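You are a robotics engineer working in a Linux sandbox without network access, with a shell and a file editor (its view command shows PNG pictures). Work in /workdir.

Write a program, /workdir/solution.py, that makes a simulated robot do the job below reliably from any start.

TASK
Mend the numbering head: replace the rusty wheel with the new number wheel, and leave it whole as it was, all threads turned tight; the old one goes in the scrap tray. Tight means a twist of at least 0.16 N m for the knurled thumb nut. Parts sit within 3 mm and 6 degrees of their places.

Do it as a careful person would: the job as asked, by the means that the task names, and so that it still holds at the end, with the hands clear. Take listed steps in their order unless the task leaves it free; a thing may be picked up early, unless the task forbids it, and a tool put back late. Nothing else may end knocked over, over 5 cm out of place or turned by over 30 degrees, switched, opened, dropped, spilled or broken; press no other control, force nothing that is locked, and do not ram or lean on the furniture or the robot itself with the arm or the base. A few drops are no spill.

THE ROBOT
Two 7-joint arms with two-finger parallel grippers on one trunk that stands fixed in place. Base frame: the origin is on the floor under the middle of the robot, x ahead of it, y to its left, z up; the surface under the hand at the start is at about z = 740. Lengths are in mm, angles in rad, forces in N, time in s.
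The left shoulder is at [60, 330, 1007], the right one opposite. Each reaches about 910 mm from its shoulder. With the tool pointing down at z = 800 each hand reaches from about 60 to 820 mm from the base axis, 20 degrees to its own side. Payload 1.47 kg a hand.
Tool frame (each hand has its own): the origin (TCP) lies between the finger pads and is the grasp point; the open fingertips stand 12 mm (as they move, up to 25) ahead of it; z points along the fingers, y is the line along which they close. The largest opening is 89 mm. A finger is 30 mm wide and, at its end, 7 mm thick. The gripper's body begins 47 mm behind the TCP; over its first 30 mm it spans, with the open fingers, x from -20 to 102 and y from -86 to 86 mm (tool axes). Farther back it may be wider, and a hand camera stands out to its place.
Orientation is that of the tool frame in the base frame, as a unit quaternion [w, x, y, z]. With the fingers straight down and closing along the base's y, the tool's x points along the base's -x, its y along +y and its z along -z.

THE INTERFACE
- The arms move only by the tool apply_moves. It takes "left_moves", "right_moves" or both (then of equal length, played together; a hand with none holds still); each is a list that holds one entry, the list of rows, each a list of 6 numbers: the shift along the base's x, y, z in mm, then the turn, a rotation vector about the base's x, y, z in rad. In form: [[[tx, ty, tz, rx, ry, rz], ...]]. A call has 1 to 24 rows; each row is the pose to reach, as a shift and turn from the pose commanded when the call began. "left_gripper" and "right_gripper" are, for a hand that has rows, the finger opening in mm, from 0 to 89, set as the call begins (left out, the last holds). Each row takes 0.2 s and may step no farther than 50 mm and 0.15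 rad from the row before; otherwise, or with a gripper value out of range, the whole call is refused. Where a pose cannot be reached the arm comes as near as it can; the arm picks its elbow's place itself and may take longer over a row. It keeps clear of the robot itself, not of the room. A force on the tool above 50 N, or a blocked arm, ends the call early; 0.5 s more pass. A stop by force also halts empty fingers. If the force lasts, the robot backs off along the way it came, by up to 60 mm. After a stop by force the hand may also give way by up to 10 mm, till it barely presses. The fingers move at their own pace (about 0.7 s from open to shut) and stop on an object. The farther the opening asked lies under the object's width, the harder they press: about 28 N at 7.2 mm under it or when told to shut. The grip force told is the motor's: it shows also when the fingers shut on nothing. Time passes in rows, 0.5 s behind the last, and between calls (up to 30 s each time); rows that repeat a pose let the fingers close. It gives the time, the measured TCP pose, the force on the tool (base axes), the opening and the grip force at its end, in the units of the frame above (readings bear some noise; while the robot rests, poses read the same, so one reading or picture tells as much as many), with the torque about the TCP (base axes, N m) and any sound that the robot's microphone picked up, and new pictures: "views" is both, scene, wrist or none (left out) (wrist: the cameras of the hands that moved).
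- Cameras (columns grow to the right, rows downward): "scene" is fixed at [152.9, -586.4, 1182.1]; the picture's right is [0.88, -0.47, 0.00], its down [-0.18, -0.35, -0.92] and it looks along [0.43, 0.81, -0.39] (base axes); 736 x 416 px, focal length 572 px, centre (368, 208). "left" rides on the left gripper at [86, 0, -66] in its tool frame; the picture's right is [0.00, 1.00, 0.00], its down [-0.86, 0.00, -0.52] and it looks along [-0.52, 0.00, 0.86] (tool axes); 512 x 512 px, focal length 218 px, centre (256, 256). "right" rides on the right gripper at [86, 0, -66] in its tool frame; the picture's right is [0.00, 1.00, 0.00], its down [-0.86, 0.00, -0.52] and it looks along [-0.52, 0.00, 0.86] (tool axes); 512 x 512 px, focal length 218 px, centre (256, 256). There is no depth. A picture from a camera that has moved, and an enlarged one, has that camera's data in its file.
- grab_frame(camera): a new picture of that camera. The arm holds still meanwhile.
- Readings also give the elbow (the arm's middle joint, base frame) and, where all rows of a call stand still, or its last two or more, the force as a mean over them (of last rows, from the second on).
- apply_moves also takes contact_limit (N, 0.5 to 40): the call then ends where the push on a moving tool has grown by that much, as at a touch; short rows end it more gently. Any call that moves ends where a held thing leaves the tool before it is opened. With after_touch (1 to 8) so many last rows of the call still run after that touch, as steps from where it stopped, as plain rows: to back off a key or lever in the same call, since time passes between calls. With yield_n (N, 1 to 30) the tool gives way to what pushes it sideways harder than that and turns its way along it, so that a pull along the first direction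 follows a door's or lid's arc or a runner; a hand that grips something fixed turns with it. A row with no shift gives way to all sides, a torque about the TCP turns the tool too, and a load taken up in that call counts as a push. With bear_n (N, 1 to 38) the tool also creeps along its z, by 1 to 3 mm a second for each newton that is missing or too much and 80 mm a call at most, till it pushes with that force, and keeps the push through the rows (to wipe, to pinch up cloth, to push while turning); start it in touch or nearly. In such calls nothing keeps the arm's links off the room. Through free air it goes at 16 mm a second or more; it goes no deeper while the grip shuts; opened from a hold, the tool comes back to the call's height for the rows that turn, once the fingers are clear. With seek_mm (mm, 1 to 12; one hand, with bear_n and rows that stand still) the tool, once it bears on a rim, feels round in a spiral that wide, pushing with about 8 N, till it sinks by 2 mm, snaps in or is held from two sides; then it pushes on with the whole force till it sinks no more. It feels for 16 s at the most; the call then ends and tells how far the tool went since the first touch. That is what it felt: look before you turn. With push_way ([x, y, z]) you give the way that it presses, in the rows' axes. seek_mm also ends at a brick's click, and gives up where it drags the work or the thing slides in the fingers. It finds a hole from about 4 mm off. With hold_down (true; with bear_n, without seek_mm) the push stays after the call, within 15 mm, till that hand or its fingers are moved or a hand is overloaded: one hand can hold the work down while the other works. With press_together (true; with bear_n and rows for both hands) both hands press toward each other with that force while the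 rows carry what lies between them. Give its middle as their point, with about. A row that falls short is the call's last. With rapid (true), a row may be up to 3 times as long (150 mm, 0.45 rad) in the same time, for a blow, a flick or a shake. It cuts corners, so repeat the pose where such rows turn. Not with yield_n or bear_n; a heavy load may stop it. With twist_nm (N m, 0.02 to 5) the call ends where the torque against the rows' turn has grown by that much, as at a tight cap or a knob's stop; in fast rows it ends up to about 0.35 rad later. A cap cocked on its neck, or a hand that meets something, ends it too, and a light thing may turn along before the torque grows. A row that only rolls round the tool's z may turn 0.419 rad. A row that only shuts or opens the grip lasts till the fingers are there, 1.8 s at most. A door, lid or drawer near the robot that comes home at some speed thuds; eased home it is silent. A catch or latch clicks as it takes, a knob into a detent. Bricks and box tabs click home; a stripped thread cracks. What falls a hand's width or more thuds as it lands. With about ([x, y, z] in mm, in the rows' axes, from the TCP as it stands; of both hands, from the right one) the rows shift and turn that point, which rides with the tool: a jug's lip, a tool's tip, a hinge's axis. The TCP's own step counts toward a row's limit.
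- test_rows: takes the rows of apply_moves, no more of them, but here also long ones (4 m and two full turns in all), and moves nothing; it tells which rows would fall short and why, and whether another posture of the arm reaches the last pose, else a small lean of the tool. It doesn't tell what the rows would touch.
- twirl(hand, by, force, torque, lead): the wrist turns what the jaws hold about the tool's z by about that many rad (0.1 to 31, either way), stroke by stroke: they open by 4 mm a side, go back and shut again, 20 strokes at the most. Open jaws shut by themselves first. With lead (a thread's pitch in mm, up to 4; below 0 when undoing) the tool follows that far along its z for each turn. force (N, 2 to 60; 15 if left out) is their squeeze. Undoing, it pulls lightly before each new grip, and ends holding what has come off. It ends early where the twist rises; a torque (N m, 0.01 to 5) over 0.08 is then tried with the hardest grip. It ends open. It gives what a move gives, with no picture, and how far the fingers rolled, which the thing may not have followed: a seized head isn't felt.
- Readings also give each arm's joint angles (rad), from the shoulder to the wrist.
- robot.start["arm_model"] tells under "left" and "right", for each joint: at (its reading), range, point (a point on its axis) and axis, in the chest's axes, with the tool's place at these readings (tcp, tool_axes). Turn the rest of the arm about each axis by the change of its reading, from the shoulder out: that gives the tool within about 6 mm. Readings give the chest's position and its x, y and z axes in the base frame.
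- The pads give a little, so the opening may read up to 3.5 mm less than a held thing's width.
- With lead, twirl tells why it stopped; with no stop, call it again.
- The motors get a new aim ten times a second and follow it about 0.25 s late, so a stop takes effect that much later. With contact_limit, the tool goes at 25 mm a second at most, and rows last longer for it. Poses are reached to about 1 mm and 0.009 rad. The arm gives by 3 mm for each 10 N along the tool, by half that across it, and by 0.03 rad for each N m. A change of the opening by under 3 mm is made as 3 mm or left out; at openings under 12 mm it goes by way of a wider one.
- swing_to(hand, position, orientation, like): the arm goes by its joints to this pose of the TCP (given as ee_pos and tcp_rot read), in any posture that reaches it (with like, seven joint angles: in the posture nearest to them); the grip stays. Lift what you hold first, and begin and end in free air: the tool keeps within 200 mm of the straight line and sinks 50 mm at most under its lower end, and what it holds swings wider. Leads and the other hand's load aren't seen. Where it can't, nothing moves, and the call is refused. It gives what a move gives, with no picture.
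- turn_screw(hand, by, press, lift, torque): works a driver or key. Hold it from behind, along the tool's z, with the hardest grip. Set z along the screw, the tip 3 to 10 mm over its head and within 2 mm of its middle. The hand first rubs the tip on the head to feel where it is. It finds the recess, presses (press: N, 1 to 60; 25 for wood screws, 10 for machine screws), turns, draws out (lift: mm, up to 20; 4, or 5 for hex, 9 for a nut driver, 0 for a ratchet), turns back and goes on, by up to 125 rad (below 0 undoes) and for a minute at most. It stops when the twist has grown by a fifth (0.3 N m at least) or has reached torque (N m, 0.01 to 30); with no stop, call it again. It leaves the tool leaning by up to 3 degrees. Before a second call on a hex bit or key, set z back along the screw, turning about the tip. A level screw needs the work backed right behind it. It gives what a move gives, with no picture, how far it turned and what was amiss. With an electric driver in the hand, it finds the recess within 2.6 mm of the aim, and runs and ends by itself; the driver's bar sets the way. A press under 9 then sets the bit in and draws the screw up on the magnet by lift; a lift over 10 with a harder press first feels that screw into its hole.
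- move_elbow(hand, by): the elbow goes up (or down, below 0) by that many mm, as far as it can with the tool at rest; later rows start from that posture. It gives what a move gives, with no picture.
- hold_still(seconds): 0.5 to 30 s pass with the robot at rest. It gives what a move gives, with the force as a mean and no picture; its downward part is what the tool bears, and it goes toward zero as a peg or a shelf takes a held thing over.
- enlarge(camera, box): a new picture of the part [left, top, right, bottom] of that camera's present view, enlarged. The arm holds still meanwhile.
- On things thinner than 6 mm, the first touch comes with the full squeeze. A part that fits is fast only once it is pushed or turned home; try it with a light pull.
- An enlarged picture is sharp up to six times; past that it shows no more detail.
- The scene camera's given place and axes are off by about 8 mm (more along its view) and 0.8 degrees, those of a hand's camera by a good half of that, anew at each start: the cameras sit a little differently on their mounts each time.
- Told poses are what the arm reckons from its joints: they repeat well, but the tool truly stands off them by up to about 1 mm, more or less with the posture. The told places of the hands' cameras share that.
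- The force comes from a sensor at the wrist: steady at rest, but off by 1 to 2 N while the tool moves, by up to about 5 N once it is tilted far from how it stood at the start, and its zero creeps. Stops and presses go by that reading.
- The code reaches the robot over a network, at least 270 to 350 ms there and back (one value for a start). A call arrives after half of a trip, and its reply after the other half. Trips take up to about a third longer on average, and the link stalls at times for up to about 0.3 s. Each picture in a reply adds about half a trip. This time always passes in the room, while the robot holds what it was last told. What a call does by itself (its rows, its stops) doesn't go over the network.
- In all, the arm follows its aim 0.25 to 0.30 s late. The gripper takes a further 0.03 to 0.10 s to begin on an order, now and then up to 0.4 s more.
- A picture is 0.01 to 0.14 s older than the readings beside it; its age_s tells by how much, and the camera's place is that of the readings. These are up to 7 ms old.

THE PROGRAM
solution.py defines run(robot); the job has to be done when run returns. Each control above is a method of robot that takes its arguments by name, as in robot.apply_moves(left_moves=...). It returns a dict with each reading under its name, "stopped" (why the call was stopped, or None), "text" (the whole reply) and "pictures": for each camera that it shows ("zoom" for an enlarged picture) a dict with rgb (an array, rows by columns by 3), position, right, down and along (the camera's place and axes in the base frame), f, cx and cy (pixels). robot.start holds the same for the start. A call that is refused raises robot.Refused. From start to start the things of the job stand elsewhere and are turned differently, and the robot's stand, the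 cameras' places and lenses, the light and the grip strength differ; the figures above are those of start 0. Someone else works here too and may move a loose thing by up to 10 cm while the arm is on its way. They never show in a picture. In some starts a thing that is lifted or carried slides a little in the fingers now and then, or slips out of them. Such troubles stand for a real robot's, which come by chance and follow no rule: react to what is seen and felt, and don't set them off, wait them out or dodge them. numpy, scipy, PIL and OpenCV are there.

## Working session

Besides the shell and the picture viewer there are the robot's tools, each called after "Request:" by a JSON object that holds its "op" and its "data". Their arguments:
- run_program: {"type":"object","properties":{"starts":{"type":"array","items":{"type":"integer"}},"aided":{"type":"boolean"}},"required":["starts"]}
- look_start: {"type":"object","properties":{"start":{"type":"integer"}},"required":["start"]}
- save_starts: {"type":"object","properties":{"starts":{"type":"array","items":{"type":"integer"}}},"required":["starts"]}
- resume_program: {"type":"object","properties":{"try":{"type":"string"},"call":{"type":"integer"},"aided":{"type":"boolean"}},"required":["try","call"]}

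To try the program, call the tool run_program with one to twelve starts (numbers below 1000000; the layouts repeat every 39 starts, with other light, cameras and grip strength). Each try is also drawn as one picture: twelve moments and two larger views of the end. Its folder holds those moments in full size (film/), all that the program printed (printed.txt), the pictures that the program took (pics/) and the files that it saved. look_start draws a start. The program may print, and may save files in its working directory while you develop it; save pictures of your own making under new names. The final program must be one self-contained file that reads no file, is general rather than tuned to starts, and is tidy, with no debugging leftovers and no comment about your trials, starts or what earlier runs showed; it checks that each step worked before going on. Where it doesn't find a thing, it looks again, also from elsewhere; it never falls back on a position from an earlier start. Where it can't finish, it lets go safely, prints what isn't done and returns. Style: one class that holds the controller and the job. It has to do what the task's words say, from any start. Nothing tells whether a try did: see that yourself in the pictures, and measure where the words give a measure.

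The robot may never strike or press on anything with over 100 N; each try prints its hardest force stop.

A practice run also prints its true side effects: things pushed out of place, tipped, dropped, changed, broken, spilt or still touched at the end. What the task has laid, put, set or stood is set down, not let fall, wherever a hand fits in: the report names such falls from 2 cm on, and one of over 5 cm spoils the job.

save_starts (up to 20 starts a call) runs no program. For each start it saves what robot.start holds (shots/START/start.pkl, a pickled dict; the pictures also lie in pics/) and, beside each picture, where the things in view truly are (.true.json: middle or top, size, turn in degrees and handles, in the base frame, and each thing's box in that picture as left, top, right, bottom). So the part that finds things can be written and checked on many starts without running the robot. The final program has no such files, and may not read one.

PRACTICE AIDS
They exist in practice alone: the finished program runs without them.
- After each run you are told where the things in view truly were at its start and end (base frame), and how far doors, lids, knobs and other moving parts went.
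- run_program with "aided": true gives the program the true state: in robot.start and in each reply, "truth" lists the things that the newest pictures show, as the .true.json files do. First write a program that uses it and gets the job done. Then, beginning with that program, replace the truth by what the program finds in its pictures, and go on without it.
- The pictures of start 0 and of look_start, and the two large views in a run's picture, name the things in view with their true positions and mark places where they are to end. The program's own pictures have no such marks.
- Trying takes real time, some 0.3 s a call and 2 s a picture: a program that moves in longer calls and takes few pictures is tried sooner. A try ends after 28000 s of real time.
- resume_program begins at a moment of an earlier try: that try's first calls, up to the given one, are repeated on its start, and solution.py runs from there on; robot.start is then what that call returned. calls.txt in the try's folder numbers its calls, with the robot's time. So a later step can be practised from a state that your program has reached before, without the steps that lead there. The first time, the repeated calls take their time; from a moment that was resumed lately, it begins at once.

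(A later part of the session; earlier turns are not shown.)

Request:
{"op": "run_program", "data": {"starts": [195059,195060,195061,195062,195063,195064,195065,195066,195067,195068,195069,195070]}}

```text
start 195059: the program ran to its end; ended at 603 s after 294 calls; force stops 0; side effects: none; picture: runs/050_start195059/film.png
truly, at the start (base frame, mm): numbering head stand middle [682.0, 277.0, 796.0], turned -49.0 degrees; number wheel middle [676.0, 271.0, 778.0], turned -49.0 degrees; number wheel middle [676.0, 271.0, 790.0], turned -49.0 degrees; number wheel middle [676.0, 271.0, 802.0], turned -49.0 degrees; new number wheel middle [760.0, 119.0, 746.0], turned 107.0 degrees; number wheel middle [676.0, 271.0, 826.0], turned -49.0 degrees; end plate middle [688.0, 281.0, 836.0], turned -49.0 degrees; knurled thumb nut middle [676.0, 271.0, 849.0], turned -49.0 degrees; rusty wheel middle [676.0, 271.0, 814.0], turned -49.0 degrees; scrap top [591.0, 522.0, 744.0], turned -79.0 degrees; scrap tray middle [591.0, 522.0, 751.0], turned -79.0 degrees
truly, at the end (base frame, mm): numbering head stand middle [682.0, 276.0, 796.0], turned -48.0 degrees; number wheel middle [676.0, 270.0, 778.0], turned -48.0 degrees; number wheel middle [676.0, 270.0, 790.0], turned -48.0 degrees; number wheel middle [676.0, 270.0, 802.0], turned -48.0 degrees; new number wheel middle [677.0, 270.0, 814.0], turned -48.0 degrees; number wheel middle [676.0, 270.0, 826.0], turned -48.0 degrees; end plate middle [688.0, 281.0, 836.0], turned -48.0 degrees; knurled thumb nut middle [676.0, 270.0, 849.0], turned -75.0 degrees; rusty wheel middle [594.0, 523.0, 750.0], turned -68.0 degrees; scrap top [591.0, 522.0, 744.0], turned -79.0 degrees; scrap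 tray middle [591.0, 522.0, 751.0], turned -79.0 degrees
Setback: the number wheel slipped from the fingers.
The head is mended and its nut is tight; the rusty wheel is in the scrap tray.

start 195060: the program ran to its end; ended at 579 s after 280 calls; force stops 0; side effects: none; picture: runs/050_start195060/film.png
truly, at the start (base frame, mm): numbering head stand middle [478.0, 35.0, 796.0], turned -95.0 degrees; number wheel middle [470.0, 36.0, 778.0], turned -95.0 degrees; number wheel middle [470.0, 36.0, 790.0], turned -95.0 degrees; number wheel middle [470.0, 36.0, 802.0], turned -95.0 degrees; new number wheel middle [626.0, -172.0, 746.0], turned 132.0 degrees; number wheel middle [470.0, 36.0, 826.0], turned -95.0 degrees; end plate middle [485.0, 34.0, 836.0], turned -95.0 degrees; knurled thumb nut middle [470.0, 36.0, 849.0], turned -95.0 degrees; rusty wheel middle [470.0, 36.0, 814.0], turned -95.0 degrees; scrap top [604.0, 321.0, 744.0], turned -77.0 degrees; scrap tray middle [604.0, 321.0, 751.0], turned -77.0 degrees
truly, at the end (base frame, mm): numbering head stand middle [478.0, 35.0, 796.0], turned -95.0 degrees; number wheel middle [470.0, 36.0, 778.0], turned -95.0 degrees; number wheel middle [470.0, 36.0, 790.0], turned -95.0 degrees; number wheel middle [470.0, 36.0, 802.0], turned -95.0 degrees; new number wheel middle [470.0, 35.0, 814.0], turned -95.0 degrees; number wheel middle [470.0, 35.0, 826.0], turned -95.0 degrees; end plate middle [485.0, 34.0, 836.0], turned -95.0 degrees; knurled thumb nut middle [470.0, 36.0, 849.0], turned -71.0 degrees; rusty wheel middle [606.0, 321.0, 750.0], turned -93.0 degrees; scrap top [604.0, 321.0, 744.0], turned -77.0 degrees; scrap tray middle [604.0, 321.0, 751.0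], turned -77.0 degrees
The head is mended and its nut is tight; the rusty wheel is in the scrap tray.

start 195061: the program ran to its end; ended at 591 s after 287 calls; force stops 0; side effects: none; picture: runs/050_start195061/film.png
truly, at the start (base frame, mm): numbering head stand middle [660.0, -70.0, 796.0], turned -118.0 degrees; number wheel middle [653.0, -66.0, 778.0], turned -118.0 degrees; number wheel middle [653.0, -66.0, 790.0], turned -118.0 degrees; number wheel middle [653.0, -66.0, 802.0], turned -118.0 degrees; new number wheel middle [527.0, -138.0, 746.0], turned 13.0 degrees; number wheel middle [653.0, -66.0, 826.0], turned -118.0 degrees; end plate middle [666.0, -74.0, 836.0], turned -118.0 degrees; knurled thumb nut middle [653.0, -67.0, 849.0], turned -118.0 degrees; rusty wheel middle [653.0, -66.0, 814.0], turned -118.0 degrees; scrap top [676.0, 127.0, 744.0], turned -100.0 degrees; scrap tray middle [676.0, 127.0, 751.0], turned -100.0 degrees
truly, at the end (base frame, mm): numbering head stand middle [660.0, -70.0, 796.0], turned -118.0 degrees; number wheel middle [653.0, -66.0, 778.0], turned -118.0 degrees; number wheel middle [653.0, -66.0, 790.0], turned -118.0 degrees; number wheel middle [653.0, -66.0, 802.0], turned -118.0 degrees; new number wheel middle [653.0, -67.0, 814.0], turned -118.0 degrees; number wheel middle [653.0, -66.0, 826.0], turned -118.0 degrees; end plate middle [667.0, -73.0, 836.0], turned -118.0 degrees; knurled thumb nut middle [653.0, -66.0, 849.0], turned -10.0 degrees; rusty wheel middle [678.0, 126.0, 750.0], turned -160.0 degrees; scrap top [676.0, 127.0, 744.0], turned -100.0 degrees
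The head is mended and its nut is tight; the rusty wheel is in the scrap tray.

start 195062: the program ran to its end; ended at 595 s after 286 calls; force stops 0; side effects: none; picture: runs/050_start195062/film.png
truly, at the start (base frame, mm): numbering head stand middle [652.0, -11.0, 796.0], turned -109.0 degrees; number wheel middle [645.0, -8.0, 778.0], turned -109.0 degrees; number wheel middle [645.0, -8.0, 790.0], turned -109.0 degrees; number wheel middle [645.0, -8.0, 802.0], turned -109.0 degrees; new number wheel middle [592.0, -269.0, 746.0], turned -146.0 degrees; number wheel middle [645.0, -8.0, 826.0], turned -109.0 degrees; end plate middle [659.0, -13.0, 836.0], turned -109.0 degrees; knurled thumb nut middle [645.0, -8.0, 849.0], turned -109.0 degrees; rusty wheel middle [645.0, -8.0, 814.0], turned -109.0 degrees; scrap top [718.0, 175.0, 744.0], turned -97.0 degrees; scrap tray middle [718.0, 175.0, 751.0], turned -97.0 degrees
truly, at the end (base frame, mm): numbering head stand middle [652.0, -11.0, 796.0], turned -109.0 degrees; number wheel middle [645.0, -8.0, 778.0], turned -109.0 degrees; number wheel middle [645.0, -8.0, 790.0], turned -109.0 degrees; number wheel middle [645.0, -8.0, 802.0], turned -109.0 degrees; new number wheel middle [645.0, -8.0, 814.0], turned -109.0 degrees; number wheel middle [645.0, -8.0, 826.0], turned -109.0 degrees; end plate middle [659.0, -12.0, 836.0], turned -109.0 degrees; knurled thumb nut middle [645.0, -8.0, 849.0], turned -21.0 degrees; rusty wheel middle [721.0, 175.0, 750.0], turned -119.0 degrees; scrap top [718.0, 175.0, 744.0], turned -97.0 degrees
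The head is mended and its nut is tight; the rusty wheel is in the scrap tray.

start 195063: the program ran to its end; ended at 679 s after 325 calls; force stops 0; side effects: none; picture: runs/050_start195063/film.png
truly, at the start (base frame, mm): numbering head stand middle [522.0, 38.0, 796.0], turned -144.0 degrees; number wheel middle [517.0, 45.0, 778.0], turned -144.0 degrees; number wheel middle [517.0, 45.0, 790.0], turned -144.0 degrees; number wheel middle [517.0, 45.0, 802.0], turned -144.0 degrees; new number wheel middle [601.0, -255.0, 746.0], turned -87.0 degrees; number wheel middle [517.0, 45.0, 826.0], turned -144.0 degrees; end plate middle [526.0, 32.0, 836.0], turned -144.0 degrees; knurled thumb nut middle [517.0, 45.0, 849.0], turned -144.0 degrees; rusty wheel middle [517.0, 45.0, 814.0], turned -144.0 degrees; scrap top [635.0, 260.0, 744.0], turned -84.0 degrees
truly, at the end (base frame, mm): numbering head stand middle [522.0, 38.0, 796.0], turned -144.0 degrees; number wheel middle [517.0, 44.0, 778.0], turned -142.0 degrees; number wheel middle [517.0, 45.0, 790.0], turned -135.0 degrees; number wheel middle [517.0, 45.0, 802.0], turned -177.0 degrees; new number wheel middle [517.0, 44.0, 814.0], turned -159.0 degrees; number wheel middle [518.0, 44.0, 826.0], turned -144.0 degrees; end plate middle [526.0, 32.0, 836.0], turned -144.0 degrees; knurled thumb nut middle [517.0, 45.0, 849.0], turned -58.0 degrees; rusty wheel middle [637.0, 260.0, 750.0], turned -97.0 degrees; scrap top [635.0, 260.0, 744.0], turned -84.0 degrees; scrap tray middle [635.0, 260.0, 751.0], turned -84.0 degrees
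Setback: the thumb nut slipped from the fingers.
Setback: the number wheel slipped from the fingers.
The head is mended and its nut is tight; the rusty wheel is in the scrap tray.

start 195064: the program ran to its end; ended at 531 s after 274 calls; force stops 0; side effects: none; picture: runs/050_start195064/film.png
truly, at the start (base frame, mm): numbering head stand middle [455.0, -192.0, 796.0], turned -133.0 degrees; number wheel middle [449.0, -187.0, 778.0], turned -133.0 degrees; number wheel middle [449.0, -187.0, 790.0], turned -133.0 degrees; number wheel middle [449.0, -187.0, 802.0], turned -133.0 degrees; new number wheel middle [675.0, -44.0, 746.0], turned -167.0 degrees; number wheel middle [449.0, -187.0, 826.0], turned -133.0 degrees; end plate middle [460.0, -197.0, 836.0], turned -133.0 degrees; knurled thumb nut middle [449.0, -187.0, 849.0], turned -133.0 degrees; rusty wheel middle [449.0, -187.0, 814.0], turned -133.0 degrees; scrap top [560.0, 84.0, 744.0], turned -90.0 degrees; scrap tray middle [560.0, 84.0, 751.0], turned -90.0 degrees
truly, at the end (base frame, mm): numbering head stand middle [455.0, -192.0, 796.0], turned -133.0 degrees; number wheel middle [449.0, -187.0, 778.0], turned -133.0 degrees; number wheel middle [449.0, -187.0, 790.0], turned -133.0 degrees; number wheel middle [449.0, -187.0, 802.0], turned -133.0 degrees; new number wheel middle [449.0, -187.0, 814.0], turned -133.0 degrees; number wheel middle [449.0, -186.0, 826.0], turned -133.0 degrees; end plate middle [460.0, -197.0, 836.0], turned -133.0 degrees; knurled thumb nut middle [449.0, -187.0, 849.0], turned 6.0 degrees; rusty wheel middle [563.0, 83.0, 750.0], turned -72.0 degrees; scrap top [560.0, 84.0, 744.0], turned -90.0 degrees
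The head is mended and its nut is tight; the rusty wheel is in the scrap tray.

start 195065: the program ran to its end; ended at 656 s after 317 calls; force stops 0; side effects: none; picture: runs/050_start195065/film.png
truly, at the start (base frame, mm): numbering head stand middle [508.0, -85.0, 796.0], turned -41.0 degrees; number wheel middle [503.0, -91.0, 778.0], turned -41.0 degrees; number wheel middle [503.0, -91.0, 790.0], turned -41.0 degrees; number wheel middle [503.0, -91.0, 802.0], turned -41.0 degrees; new number wheel middle [552.0, -313.0, 746.0], turned -80.0 degrees; number wheel middle [503.0, -91.0, 826.0], turned -41.0 degrees; end plate middle [513.0, -80.0, 836.0], turned -41.0 degrees; knurled thumb nut middle [503.0, -91.0, 849.0], turned -41.0 degrees; rusty wheel middle [503.0, -91.0, 814.0], turned -41.0 degrees; scrap top [598.0, 188.0, 744.0], turned -82.0 degrees; scrap tray middle [598.0, 188.0, 751.0], turned -82.0 degrees
truly, at the end (base frame, mm): numbering head stand middle [508.0, -85.0, 796.0], turned -41.0 degrees; number wheel middle [503.0, -91.0, 778.0], turned -41.0 degrees; number wheel middle [503.0, -91.0, 790.0], turned -41.0 degrees; number wheel middle [503.0, -91.0, 802.0], turned -41.0 degrees; new number wheel middle [503.0, -91.0, 814.0], turned -41.0 degrees; number wheel middle [503.0, -91.0, 826.0], turned -41.0 degrees; end plate middle [513.0, -79.0, 836.0], turned -41.0 degrees; knurled thumb nut middle [503.0, -91.0, 849.0], turned -39.0 degrees; rusty wheel middle [600.0, 189.0, 750.0], turned -62.0 degrees; scrap top [598.0, 188.0, 744.0], turned -82.0 degrees
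Setback: the rusty wheel slipped from the fingers.
Setback: the rusty wheel slipped from the fingers.
The head is mended and its nut is tight; the rusty wheel is in the scrap tray.

start 195066: the program ran to its end; ended at 595 s after 300 calls; force stops 0; side effects: none; picture: runs/050_start195066/film.png
truly, at the start (base frame, mm): numbering head stand middle [642.0, -233.0, 796.0], turned -120.0 degrees; number wheel middle [635.0, -228.0, 778.0], turned -120.0 degrees; number wheel middle [635.0, -228.0, 790.0], turned -120.0 degrees; number wheel middle [635.0, -228.0, 802.0], turned -120.0 degrees; new number wheel middle [534.0, -394.0, 746.0], turned 179.0 degrees; number wheel middle [635.0, -228.0, 826.0], turned -120.0 degrees; end plate middle [648.0, -236.0, 836.0], turned -120.0 degrees; knurled thumb nut middle [635.0, -228.0, 849.0], turned -120.0 degrees; rusty wheel middle [635.0, -228.0, 814.0], turned -120.0 degrees; scrap top [621.0, 7.0, 744.0], turned -93.0 degrees; scrap tray middle [621.0, 7.0, 751.0], turned -93.0 degrees
truly, at the end (base frame, mm): numbering head stand middle [642.0, -233.0, 796.0], turned -120.0 degrees; number wheel middle [635.0, -229.0, 778.0], turned -121.0 degrees; number wheel middle [635.0, -229.0, 790.0], turned -121.0 degrees; number wheel middle [635.0, -229.0, 802.0], turned -121.0 degrees; new number wheel middle [635.0, -229.0, 814.0], turned -121.0 degrees; number wheel middle [635.0, -229.0, 826.0], turned -120.0 degrees; end plate middle [649.0, -236.0, 836.0], turned -120.0 degrees; knurled thumb nut middle [635.0, -229.0, 849.0], turned -52.0 degrees; rusty wheel middle [623.0, 7.0, 750.0], turned -113.0 degrees; scrap top [621.0, 7.0, 744.0], turned -93.0 degrees
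Setback: the thumb nut slipped from the fingers.
Setback: the end plate slipped from the fingers.
The head is mended and its nut is tight; the rusty wheel is in the scrap tray.

start 195067: the program ran to its end; ended at 617 s after 295 calls; force stops 0; side effects: none; picture: runs/050_start195067/film.png
truly, at the start (base frame, mm): numbering head stand middle [705.0, -51.0, 796.0], turned -117.0 degrees; number wheel middle [698.0, -48.0, 778.0], turned -117.0 degrees; number wheel middle [698.0, -48.0, 790.0], turned -117.0 degrees; number wheel middle [698.0, -48.0, 802.0], turned -117.0 degrees; new number wheel middle [650.0, -243.0, 746.0], turned -69.0 degrees; number wheel middle [698.0, -48.0, 826.0], turned -117.0 degrees; end plate middle [711.0, -55.0, 836.0], turned -117.0 degrees; knurled thumb nut middle [698.0, -48.0, 849.0], turned -117.0 degrees; rusty wheel middle [698.0, -48.0, 814.0], turned -117.0 degrees; scrap top [707.0, 127.0, 744.0], turned -99.0 degrees; scrap tray middle [707.0, 127.0, 751.0], turned -99.0 degrees
truly, at the end (base frame, mm): numbering head stand middle [705.0, -51.0, 796.0], turned -117.0 degrees; number wheel middle [698.0, -48.0, 778.0], turned -117.0 degrees; number wheel middle [698.0, -48.0, 790.0], turned -117.0 degrees; number wheel middle [698.0, -48.0, 802.0], turned -117.0 degrees; new number wheel middle [698.0, -47.0, 814.0], turned -117.0 degrees; number wheel middle [698.0, -47.0, 826.0], turned -117.0 degrees; end plate middle [711.0, -54.0, 836.0], turned -117.0 degrees; knurled thumb nut middle [698.0, -48.0, 849.0], turned -8.0 degrees; rusty wheel middle [708.0, 128.0, 750.0], turned -88.0 degrees; scrap top [707.0, 127.0, 744.0], turned -99.0 degrees
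Setback: the rusty wheel is no longer where it was seen.
The head is mended and its nut is tight; the rusty wheel is in the scrap tray.

start 195068: the program ran to its end; ended at 598 s after 299 calls; force stops 0; side effects: none; picture: runs/050_start195068/film.png
truly, at the start (base frame, mm): numbering head stand middle [448.0, -16.0, 796.0], turned -80.0 degrees; number wheel middle [440.0, -17.0, 778.0], turned -80.0 degrees; number wheel middle [440.0, -17.0, 790.0], turned -80.0 degrees; number wheel middle [440.0, -17.0, 802.0], turned -80.0 degrees; new number wheel middle [688.0, -202.0, 746.0], turned -7.0 degrees; number wheel middle [440.0, -17.0, 826.0], turned -80.0 degrees; end plate middle [455.0, -14.0, 836.0], turned -80.0 degrees; knurled thumb nut middle [440.0, -17.0, 849.0], turned -80.0 degrees; rusty wheel middle [440.0, -17.0, 814.0], turned -80.0 degrees; scrap top [607.0, 245.0, 744.0], turned -86.0 degrees; scrap tray middle [607.0, 245.0, 751.0], turned -86.0 degrees
truly, at the end (base frame, mm): numbering head stand middle [448.0, -16.0, 796.0], turned -80.0 degrees; number wheel middle [440.0, -17.0, 778.0], turned -80.0 degrees; number wheel middle [440.0, -17.0, 790.0], turned -80.0 degrees; number wheel middle [440.0, -17.0, 802.0], turned -80.0 degrees; new number wheel middle [440.0, -17.0, 814.0], turned -80.0 degrees; number wheel middle [440.0, -17.0, 826.0], turned -80.0 degrees; end plate middle [454.0, -14.0, 836.0], turned -80.0 degrees; knurled thumb nut middle [440.0, -17.0, 849.0], turned 17.0 degrees; rusty wheel middle [610.0, 245.0, 750.0], turned -109.0 degrees; scrap top [607.0, 245.0, 744.0], turned -86.0 degrees; scrap tray middle [607.0, 245.0, 751.0], turned -86.0 degrees
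The head is mended and its nut is tight; the rusty wheel is in the scrap tray.

start 195069: the program ran to its end; ended at 546 s after 268 calls; force stops 0; side effects: none; picture: runs/050_start195069/film.png
truly, at the start (base frame, mm): numbering head stand middle [607.0, 266.0, 796.0], turned -54.0 degrees; number wheel middle [600.0, 261.0, 778.0], turned -54.0 degrees; number wheel middle [600.0, 261.0, 790.0], turned -54.0 degrees; number wheel middle [600.0, 261.0, 802.0], turned -54.0 degrees; new number wheel middle [618.0, 36.0, 746.0], turned -21.0 degrees; number wheel middle [600.0, 261.0, 826.0], turned -54.0 degrees; end plate middle [612.0, 270.0, 836.0], turned -54.0 degrees; knurled thumb nut middle [600.0, 261.0, 849.0], turned -54.0 degrees; rusty wheel middle [600.0, 261.0, 814.0], turned -54.0 degrees; scrap top [569.0, 567.0, 744.0], turned -86.0 degrees; scrap tray middle [569.0, 567.0, 751.0], turned -86.0 degrees
truly, at the end (base frame, mm): numbering head stand middle [607.0, 266.0, 796.0], turned -54.0 degrees; number wheel middle [600.0, 261.0, 778.0], turned -54.0 degrees; number wheel middle [600.0, 261.0, 790.0], turned -54.0 degrees; number wheel middle [600.0, 261.0, 802.0], turned -54.0 degrees; new number wheel middle [600.0, 261.0, 814.0], turned -54.0 degrees; number wheel middle [601.0, 261.0, 826.0], turned -54.0 degrees; end plate middle [613.0, 270.0, 836.0], turned -54.0 degrees; knurled thumb nut middle [600.0, 261.0, 849.0], turned -54.0 degrees; rusty wheel middle [567.0, 567.0, 750.0], turned 113.0 degrees; scrap top [569.0, 567.0, 744.0], turned -86.0 degrees; scrap tray middle [569.0, 567.0, 751.0], turned -86.0 degrees
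The head is mended and its nut is tight; the rusty wheel is in the scrap tray.

start 195070: the program ran to its end; ended at 527 s after 271 calls; force stops 0; side effects: none; picture: runs/050_start195070/film.png
truly, at the start (base frame, mm): numbering head stand middle [494.0, 131.0, 796.0], turned -75.0 degrees; number wheel middle [486.0, 129.0, 778.0], turned -75.0 degrees; number wheel middle [486.0, 129.0, 790.0], turned -75.0 degrees; number wheel middle [486.0, 129.0, 802.0], turned -75.0 degrees; new number wheel middle [428.0, -42.0, 746.0], turned 179.0 degrees; number wheel middle [486.0, 129.0, 826.0], turned -75.0 degrees; end plate middle [501.0, 132.0, 836.0], turned -75.0 degrees; knurled thumb nut middle [486.0, 129.0, 849.0], turned -75.0 degrees; rusty wheel middle [486.0, 129.0, 814.0], turned -75.0 degrees; scrap top [602.0, 297.0, 744.0], turned -92.0 degrees; scrap tray middle [602.0, 297.0, 751.0], turned -92.0 degrees
truly, at the end (base frame, mm): numbering head stand middle [494.0, 131.0, 796.0], turned -75.0 degrees; number wheel middle [486.0, 129.0, 778.0], turned -76.0 degrees; number wheel middle [486.0, 129.0, 790.0], turned -76.0 degrees; number wheel middle [486.0, 129.0, 802.0], turned -76.0 degrees; new number wheel middle [486.0, 129.0, 814.0], turned -76.0 degrees; number wheel middle [486.0, 129.0, 826.0], turned -76.0 degrees; end plate middle [501.0, 133.0, 836.0], turned -76.0 degrees; knurled thumb nut middle [486.0, 129.0, 849.0], turned -76.0 degrees; rusty wheel middle [605.0, 298.0, 750.0], turned -77.0 degrees; scrap top [602.0, 297.0, 744.0], turned -92.0 degrees; scrap tray middle [602.0, 297.0, 751.0], turned -92.0 degrees
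Setback: the number wheel is no longer where it was seen.
The head is mended and its nut is tight; the rusty wheel is in the scrap tray.
```

```bash
cd /workdir && cmp solution.py final_e.py && echo same && wc -l solution.py src/*.py && ls runs | tail -15 && cat runs/050_start195063/printed.txt && wc -l runs/050_start195063/calls.txt && ls runs/050_start195063 runs/050_start195063/pics | head -30
```

```text
same
  1751 solution.py
  1751 src/core.py
    71 src/dev.py
    38 src/exp1.py
    22 src/exp2.py
    44 src/exp3.py
    21 src/exp4.py
    47 src/exp5.py
    13 src/exp6.py
    27 src/exp7.py
    17 src/exp8.py
    28 src/exp9.py
  1214 src/job.py
   528 src/see.py
  5572 total
049_start34
049_start37
049_start8
050_start195059
050_start195060
050_start195061
050_start195062
050_start195063
050_start195064
050_start195065
050_start195066
050_start195067
050_start195068
050_start195069
050_start195070
Setback: the thumb nut slipped from the fingers.
Setback: the number wheel slipped from the fingers.
The head is mended and its nut is tight; the rusty wheel is in the scrap tray.
325 runs/050_start195063/calls.txt
runs/050_start195063:
calls.txt
film
film.png
pics
printed.txt
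solution.py

runs/050_start195063/pics:
000_left.json
000_left.png
000_right.json
000_right.png
000_scene.json
000_scene.png
003_left.json
003_left.png
004_right.json
004_right.png
005_left.json
005_left.png
007_zoom.json
007_zoom.png
008_left.json
008_left.png
009_zoom.json
009_zoom.png
010_left.json
010_left.png
011_zoom.json
```

```bash
cd /workdir && sed -n 1,420p src/job.py
```

```text
# The robot.
ARM_LENGTH = 649.0      # from the shoulder to the wrist's middle, stretched out
STRAIGHT_ELBOW = 0.38   # what the fourth joint reads then
WRIST_OFFSET = 76.0     # from the wrist's middle to the hand's axis
HAND_LENGTH = 247.0     # along that axis to the TCP
FINGERTIP = 24.9        # how far the shut fingertips stand below the TCP
PALM = 47.0             # how far above it the gripper's body begins
FINGER_WIDTH = 30.0
FINGERS_IN_VIEW = 0.56  # the share of a hand camera's picture that lies above them
PART_IN_VIEW = 0.48     # the share that lies above a part in them
SAFE_LEAN = 0.56        # of a hand, to any side
MOST_LEAN = 1.08        # away from the camera, with the fingers on the table
GIVE = 0.3              # how far the arm yields for each N on the tool
TOOL_DOWN = Rotation.from_rotvec([0, math.pi, 0])
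TRAVEL_HEIGHT = 165.0   # of the TCP above the table: a held part clears the head
LOW_DOWN = 32.0         # of a held part above its place: it clears the tray's walls
HIGH_UP = 340.0         # the height for looking round, resting and unwinding an arm
PLAY = 11.0             # by how much the fingers open wider than a part
WIDE_PLAY = 15.0        # the same where they have to pass the rest of the stack
LEANS = np.array([0.2, 0.4, 0.55, 0.9, 1.3])    # of the fingers against a part that they take
FREE_STEP = 48.0        # how far an empty hand goes in one row
CARRY_STEP = 16.0       # the same with a part
ROLL_STEP = 0.4
STROKE = 14 * ROLL_STEP

# The twist that the nut is given, in N m, and the least reading that counts as tight.
TWIST_AIM = 0.26
TWIST_TIGHT = 0.2

# How far a guess may be off: sideways, in height, in tilt and in yaw.
ROUGH = (10, 10, 0.02, 0.2)
ON_TABLE = (4, 1.5, 0.03, 0.2)
IN_HAND = (3, 3, 0.08, 0.1)
ON_SHAFT = (1, 2, 0.02, 0.2)
UNMOVED = (3, 0.7, 0.003, 0.03)
ASKEW = (3, 5, 0.2, 0.2)
#SPLIT


# ---------------------------------------------------------------- the controller and the job

class Mender:
    """Takes the head apart down to the rusty wheel and builds it up again with the new one.

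    A step that has to be done again raises InterruptedError; RuntimeError ends the job.
    """

    def __init__(self, robot):
        self.robot = robot
        self.reading = robot.start
        self.table = 740.0
        self.hands = [self.make_hand("left", 1), self.make_hand("right", -1)]
        self.worker = None
        self.head = self.make_thing("numbering head", HEAD)
        self.tray = self.make_thing("scrap tray", TRAY)
        self.new = self.make_thing("new wheel", WHEEL)
        self.things = [self.head, self.tray, self.new]
        self.cell = 4.0
        self.ground = plane([600, 0, self.table], (480, 900), self.cell)
        self.bare = None
        self.blocked = []
        self.thread = 0.0
        self.to_do = ["take the head apart", "put the rusty wheel in the scrap tray",
                      "fit the new wheel", "put the head together and tighten the nut"]

    def make_hand(self, name, side):
        """aim: the commanded pose; mount: the camera on the hand, as told; fix: its error."""
        start = self.robot.start
        shoulder = np.add(start["chest position"], start["arm_model"][name]["point"][0])
        hand = Record(name=name, side=side, shoulder=shoulder, fix=np.eye(4), tint=(0, 0),
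                      lens=start["pictures"][name], part=None, grip=None)
        hand.aim = self.where(hand)
        hand.mount = inv(hand.aim) @ told_camera(hand.lens)
        return hand

    @staticmethod
    def make_thing(name, kind, seat=None):
        """shape: how it lies; seat: its foot's height in the head; oriented: its front is known."""
        return Record(name=name, kind=kind, shape=kind, seat=seat, pose=None, dropped=False,
                      drags=0, spots=[], on_shaft=seat is not None, oriented=seat is not None)

    # ------------------------------------------------------------ readings

    def where(self, hand):
        w, x, y, z = self.reading[hand.name + "_tcp_rot"]
        turn = Rotation.from_quat([x, y, z, w]) * TOOL_DOWN
        return pose(self.reading[hand.name + "_ee_pos"], tilt=turn.as_rotvec())

    def camera(self, hand):
        return self.where(hand) @ hand.mount @ hand.fix

    def force(self, hand):
        return np.array(self.reading[hand.name + "_contact_force"])

    def twist(self, hand):
        return self.reading[hand.name + "_moment"][2]

    def opening(self, hand):
        return self.reading[hand.name + "_opening"]

    def other(self, hand):
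        return self.hands[hand is self.hands[0]]

    def height(self, thing):
        return thing.pose[2, 3] - self.table

    @staticmethod
    def middle(part):
        return part.pose @ pose((sum(part.shape.box[:2]) / 2, 0, 0))

    @staticmethod
    def slant(part):
        """How much higher one side of a part lies than the other."""
        return np.ptp(outline(part.shape, part.pose)[:, 2])

    @staticmethod
    def span(part, grasp):
        """How wide a part is between the fingers; the plate may be taken by its ends."""
        by_ends = part.kind is PLATE and abs(grasp[:3, 1] @ part.pose[:3, 0]) > 0.7
        return PLATE_LENGTH if by_ends else part.shape.width

    @staticmethod
    def depth_in(thing, at):
        """How far a place lies within a thing's outline, seen from above."""
        return -outside(thing.kind.box, (inv(thing.pose) @ at)[:3, 3])

    # ------------------------------------------------------------ what an arm can do

    @staticmethod
    def spare(hand, at):
        """How much farther the arm could stretch at a pose."""
        x, y, z = carry(inv(at), hand.shoulder)
        return ARM_LENGTH - math.hypot(math.hypot(x, y) - WRIST_OFFSET, z - HAND_LENGTH)

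    @staticmethod
    def bearing(hand, at):
        return math.atan2(at[1, 3] - hand.shoulder[1], at[0, 3] - hand.shoulder[0])

    def wrist(self, hand, at):
        """About what the last joint reads at a pose; it ends where the camera faces the arm."""
        return wrap(hand.side * (yaw_of(at) - self.bearing(hand, at)) + math.pi)

    def with_wrist(self, hand, at, angle):
        return pose(at[:3, 3], self.bearing(hand, at) + hand.side * (angle + math.pi))

    def within_reach(self, hand, at, margin=5):
        for _ in range(400):
            if self.spare(hand, at) >= margin:
                break
            at = pose(carry(pose(yaw=self.bearing(hand, at)), [-2, 0, 0])) @ at
        return at

    def wrist_turn(self, hand, goal):
        """The turn about z that leads to a pose without passing the last joint's end."""
        joint = self.reading[hand.name + "_joint angles"][6]
        now = joint + wrap(self.wrist(hand, hand.aim) - joint)
        then = now + wrap(self.wrist(hand, goal) - now)
        if abs(then) > math.pi + 0.1:
            then = wrap(then)
        return hand.side * (then - now) + self.bearing(hand, goal) - self.bearing(hand, hand.aim)

    def strain(self, hand, at):
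        """A cost for a pose: nothing where it is easy, infinite where it is out of reach."""
        spare = self.spare(hand, at)
        if spare < 8 or hand.side * at[1, 3] < -230:
            return math.inf
        at_end = ramp(abs(self.wrist(hand, at)), 2.85, 3.05)
        stretched, folded = ramp(spare, 50, 8), ramp(spare, 440, 500)
        return 4 * stretched + 60 * folded + at_end * (2 + 12 * ramp(spare, 70, 30))

    # ------------------------------------------------------------ moving

    def play(self, hand, rows, opening=None, **options):
        """Runs rows, and keeps track of the aim and the held part; False if they ended early."""
        last = np.array(rows[-1], float)
        options[hand.name + "_moves"] = [np.array(rows, float).tolist()]
        if opening is not None:
            options[hand.name + "_gripper"] = float(opening)
        self.reading = self.robot.apply_moves(**options)
        stopped = self.reading["stopped"] or ""
        short = "out of reach" in self.reading["text"]
        if "on the row's line" in stopped:
            gone = row_between(hand.aim, self.where(hand))[:3] @ last[:3] / norm(last[:3]) ** 2
            hand.aim = after_row(hand.aim, gone * last)
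        elif stopped or short:
            hand.aim = self.where(hand)
        else:
            hand.aim = after_row(hand.aim, last)
            off = row_between(hand.aim, self.where(hand))
            if norm(last[:3]) > 10 and norm(self.force(hand)) < 3.5:
                share = 1 if norm(off[:3]) > 3 else np.array([0.1, 0.1, 0.3, 0.1, 0.1, 0.1])
                hand.aim = after_row(hand.aim, share * off)
        if hand.part:
            part = hand.part
            part.pose = self.where(hand) @ hand.grip
            if "left the tool" in stopped or self.opening(hand) < part.kind.width - 6:
                hand.part, part.dropped = None, True
                part.on_shaft = apart(part.pose, self.head.pose) < 40
                self.wait(hand, part.kind.width + WIDE_PLAY)
                raise InterruptedError(f"the {part.name} slipped from the fingers")
        return not stopped and not short

    def go(self, hand, goal, turn=None, step=FREE_STEP, **options):
        """Moves in a straight line; False if that ended early."""
        start = hand.aim
        if turn is None:
            turn = wrap(yaw_of(goal) - yaw_of(start))
        shift, lean = goal[:3, 3] - start[:3, 3], tilt_of(goal) - tilt_of(start)
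        count = math.ceil(max(norm(shift) / step, (abs(turn) + norm(lean)) / 0.14, 1))
        way = [pose(start[:3, 3] + share * shift, yaw_of(start) + share * turn,
                    tilt_of(start) + share * lean) for share in np.arange(1, count + 1) / count]
        return all(self.play(hand, [row_between(hand.aim, at) for at in way[k:k + 20]], **options)
                   for k in range(0, count, 20))

    def wait(self, hand, opening=None, rows=1):
        self.play(hand, np.zeros((rows, 6)), opening)

    def rise(self, hand):
        """Goes up to the travel height: first straight, then toward the arm if it has to."""
        top = at_height(hand.aim, self.table + TRAVEL_HEIGHT)
        for _ in range(3):
            climb = top[2, 3] - hand.aim[2, 3]
            if climb < 5:
                return
            if self.spare(hand, top) < 5:
                self.go(hand, raised(hand.aim, min(35, climb)), step=25)
            self.go(hand, self.within_reach(hand, top), step=25)

    def cross(self, hand, goal, opening=None):
        """Goes to a pose, or as near over it as the travel height and the reach allow."""
        self.rise(hand)
        goal = self.within_reach(hand, at_height(goal, max(goal[2, 3], self.table + TRAVEL_HEIGHT)))
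        step = CARRY_STEP if hand.part else FREE_STEP
        for attempt in range(3):
            if self.go(hand, goal, self.wrist_turn(hand, goal), step, opening=opening):
                return
            if attempt == 1 and self.is_twisted(hand):
                above = level(hand.aim, self.table + HIGH_UP)
                self.swing(hand, self.within_reach(hand, self.with_wrist(hand, above, 0), 40))
        if apart(self.where(hand), goal) > 30:
            raise InterruptedError(f"the {hand.name} arm can't get through")

    def swing(self, hand, goal):
        """Goes to a pose high over the table, into the plain posture; False if it can't."""
        x, y, z, w = (Rotation.from_matrix(goal[:3, :3]) * TOOL_DOWN).as_quat().tolist()
        joints = [-hand.side * self.bearing(hand, goal), 0, 0, 1.7, 0, 1.4, self.wrist(hand, goal)]
        try:
            self.reading = self.robot.swing_to(hand=hand.name, position=goal[:3, 3].tolist(),
                                               orientation=[w, x, y, z], like=joints)
        except self.robot.Refused:
            return False
        hand.aim = self.where(hand)
        return True

    def is_twisted(self, hand):
        """Whether the upper arm is rolled far round, or the elbow is bent the wrong way."""
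        roll, elbow = self.reading[hand.name + "_joint angles"][2:4]
        return abs(roll) > 1.1 or elbow < STRAIGHT_ELBOW

    def rest(self, hand):
        """Takes a hand out of the way, and lets a twisted arm unwind there."""
        aside = self.with_wrist(hand, pose((440, hand.side * 460, self.table + HIGH_UP)),
                                math.copysign(2.5, self.wrist(hand, hand.aim)))
        if norm(row_between(hand.aim, aside)[:3]) > 30:
            self.cross(hand, aside)
        if self.is_twisted(hand) and not hand.part:
            self.swing(hand, aside)

    def travel(self, hand, goal, opening=None):
        self.rest(self.other(hand))
        if self.is_twisted(hand) and not hand.part and apart(hand.aim, goal) > 60:
            self.rest(hand)
        self.cross(hand, goal, opening)

    def lower(self, hand, goal, limit=8.0):
        """Goes to a pose and stops at a touch; gives how far above the pose the hand stayed."""
        for _ in range(2):
            arrived = self.go(hand, goal, contact_limit=limit)
            left = self.where(hand)[2, 3] - goal[2, 3]
            if arrived or left < 6:
                break
        return left

    def let_go(self, hand, play):
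        width, hand.part = self.span(hand.part, hand.aim), None
        self.wait(hand, width + play)
        if self.opening(hand) < width + 3:
            self.wait(hand, width + play + 4, rows=4)

    # ------------------------------------------------------------ looking

    def look(self, hand, point=None, radius=None):
        """A view from a hand's camera: all of it, or enlarged round a point."""
        if point is None:
            picture = self.robot.grab_frame(camera=hand.name)["pictures"][hand.name]
        else:
            size = len(hand.lens["rgb"])
            local = carry(inv(self.camera(hand)), point)
            scale = hand.lens["f"] / max(local[2], 1)
            half = int(np.clip(scale * radius, size / 12, size / 2))
            u, v = np.clip(size / 2 + scale * local[:2], half, size - half).astype(int).tolist()
            box = [u - half, v - half, u + half, v + half]
            picture = self.robot.enlarge(camera=hand.name, box=box)["pictures"]["zoom"]
        return make_view(picture, told_camera(picture) @ hand.fix, hand.tint)

    def look_at(self, hand, kind, at, margin):
        front, back, half, top = kind.box
        return self.look(hand, carry(at, [(front + back) / 2, 0, top / 2]),
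                         max(half, (back - front) / 2) + margin)

    def is_hidden(self, hand, part):
        """Whether a part's top faces away from a hand's camera, or the head stands between."""
        camera = self.camera(hand)
        line = np.linspace(part.pose[:3, 3], camera[:3, 3], 30)
        return not shows_top(camera, part.pose) or gap_to(self.head.pose, COLUMN, line[8:]) < 0

    def ground_under(self, at):
        """The level that a part rests on at a place: the base, the tray's floor or the table."""
        for thing, top in ((self.head, BASE_TOP), (self.tray, TRAY_FLOOR)):
            if thing.pose is not None and self.depth_in(thing, at) > 0:
                return self.table + top
        return self.table

    def settled(self, at):
        """A part's pose as seen, made level on the ground unless it lies on something else."""
        flat = level(at, self.ground_under(at))
        return flat if abs(at[2, 3] - flat[2, 3]) < 4 and norm(tilt_of(at)) < 0.1 else at

    @staticmethod
    def note(thing, found):
        """Takes over where a thing was seen; a wheel that has moved may show any digit."""
        if thing.shape is not thing.kind:
            thing.oriented = thing.kind is not WHEEL
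        elif thing.kind.round and thing.pose is not None:
            turned = yaw_of(found) - yaw_of(thing.pose)
            found = found @ pose(yaw=wrap(turned, DIGIT_ANGLE) - turned)
            if apart(found, thing.pose) > 6 or abs(wrap(turned, DIGIT_ANGLE)) > 0.15:
                thing.oriented = thing.kind is not WHEEL
        thing.pose = found

    @staticmethod
    def read(part, view):
        turned = read_wheel(view, part.pose) if part.shape is WHEEL else None
        if turned is not None:
            part.pose, part.oriented = turned, True

    def spot(self, hand, thing):
        """Rough poses, the likeliest first, at which a hand's camera may be showing a thing."""
        wide, kind = self.look(hand), thing.kind
        area = level(hand.aim, self.table)[:3, 3], 1.5 * (wide.camera[2, 3] - self.table)
        twins = [other.pose for other in self.things
                 if other is not thing and other.kind is kind and not other.on_shaft]
        rough = []
        for shape in (kind, *(kind.fallen[1:] or [PLATE_ON_EDGE])) if thing.dropped else (kind,):
            seen = [at for at in blobs(wide, shape, *area) if not thing.dropped
                    or project(wide, at[:3, 3])[1] < FINGERS_IN_VIEW * len(wide.rgb)]
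            rough += [at for at in seen[:5]
                      if all(apart(at, known) > 25 for known in twins + rough)]
        return rough if thing.pose is None else sorted(rough, key=lambda at: apart(at, thing.pose))

    def sight(self, hand, thing):
        """Looks for a thing from where the hand is; True if it was found."""
        kind, eye = thing.kind, self.camera(hand)[:3, 3]
        for guess in self.spot(hand, thing):
            ray = (eye - guess[:3, 3]) / (eye[2] - self.table)
            if kind.width:
                z = self.ground_under(pose(ray * BASE_TOP) @ guess)
                guess = pose(ray * (z - self.table)) @ guess
            view = self.look_at(hand, kind, guess, 35 if kind.width else 75)
            shape, found = identify(view, kind, guess, 35, ROUGH)
            if found is None and thing.dropped and apart(guess, thing.pose) < 200:
                shape, found = identify(view, kind, pose(10 * ray) @ guess, 35, ASKEW, 0.62)
            if found is None or abs(found[2, 3] - guess[2, 3]) > 28:
                continue
            if thing.dropped and gap_to(self.head.pose, CORE, outline(shape, found)) < 0:
                continue
            on_table = kind.width and self.ground_under(found) == self.table
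            if not (on_table and may_be_drawing(view, shape, found)):
                thing.shape = shape
                self.note(thing, self.settled(found) if kind.width else level(found, self.table))
                return True
        return False

    def search(self, thing, hand):
        """Looks for a thing from here, then from above and beside it, then all over the table."""
        if self.sight(hand, thing):
            return
        lookouts = [(each, self.with_wrist(each, pose((x, each.side * y, self.table + 300)), angle))
                    for each in (hand, self.other(hand))
                    for x, y, angle in ((560, 120, -2.6), (620, 380, -2.7), (420, 0, -2.4),
                                        (430, 520, -2.7), (520, 200, -1.2))]
        if thing.pose is not None:
            above = self.within_reach(hand, level(thing.pose, self.table + 260))
            nearby = [(hand, self.with_wrist(hand, above, angle) @ pose((0, hand.side * y, 0)))
                      for angle, y in ((-2.7, 0), (-2.35, 150), (-0.8, 150))]
            lookouts = nearby + lookouts
        for each, at in lookouts:
            self.travel(each, at, None if each.part else 89)
            if self.sight(each, thing):
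                return
        raise RuntimeError(f"the {thing.name} is nowhere to be seen")

    def see_head(self, hand):
        """Takes the head's exact pose anew, from above it."""
        view = self.look(hand, carry(self.head.pose, 50 * UP), 90)
        found = best_fit(view, STAND, [self.head.pose], UNMOVED)
        if found is None:
            self.search(self.head, hand)
            raise InterruptedError("the head has been moved")
        self.head.pose = level(found @ pose(NUT_FOOT * UP), self.table)

    def see_on_shaft(self, part):
        """Looks at the head from its front, and finds whether and how a part sits on the shaft."""
        hand = self.worker
        fronts = [self.head.pose @ pose(TRAVEL_HEIGHT * UP, turn * DIGIT_ANGLE)
                  for turn in (-0.5, 0, 0.5)]
        self.travel(hand, min(fronts, key=lambda at: abs(self.wrist_turn(hand, at))), 56)
        self.see_head(hand)
        seat = raised(self.head.pose, part.seat)
```

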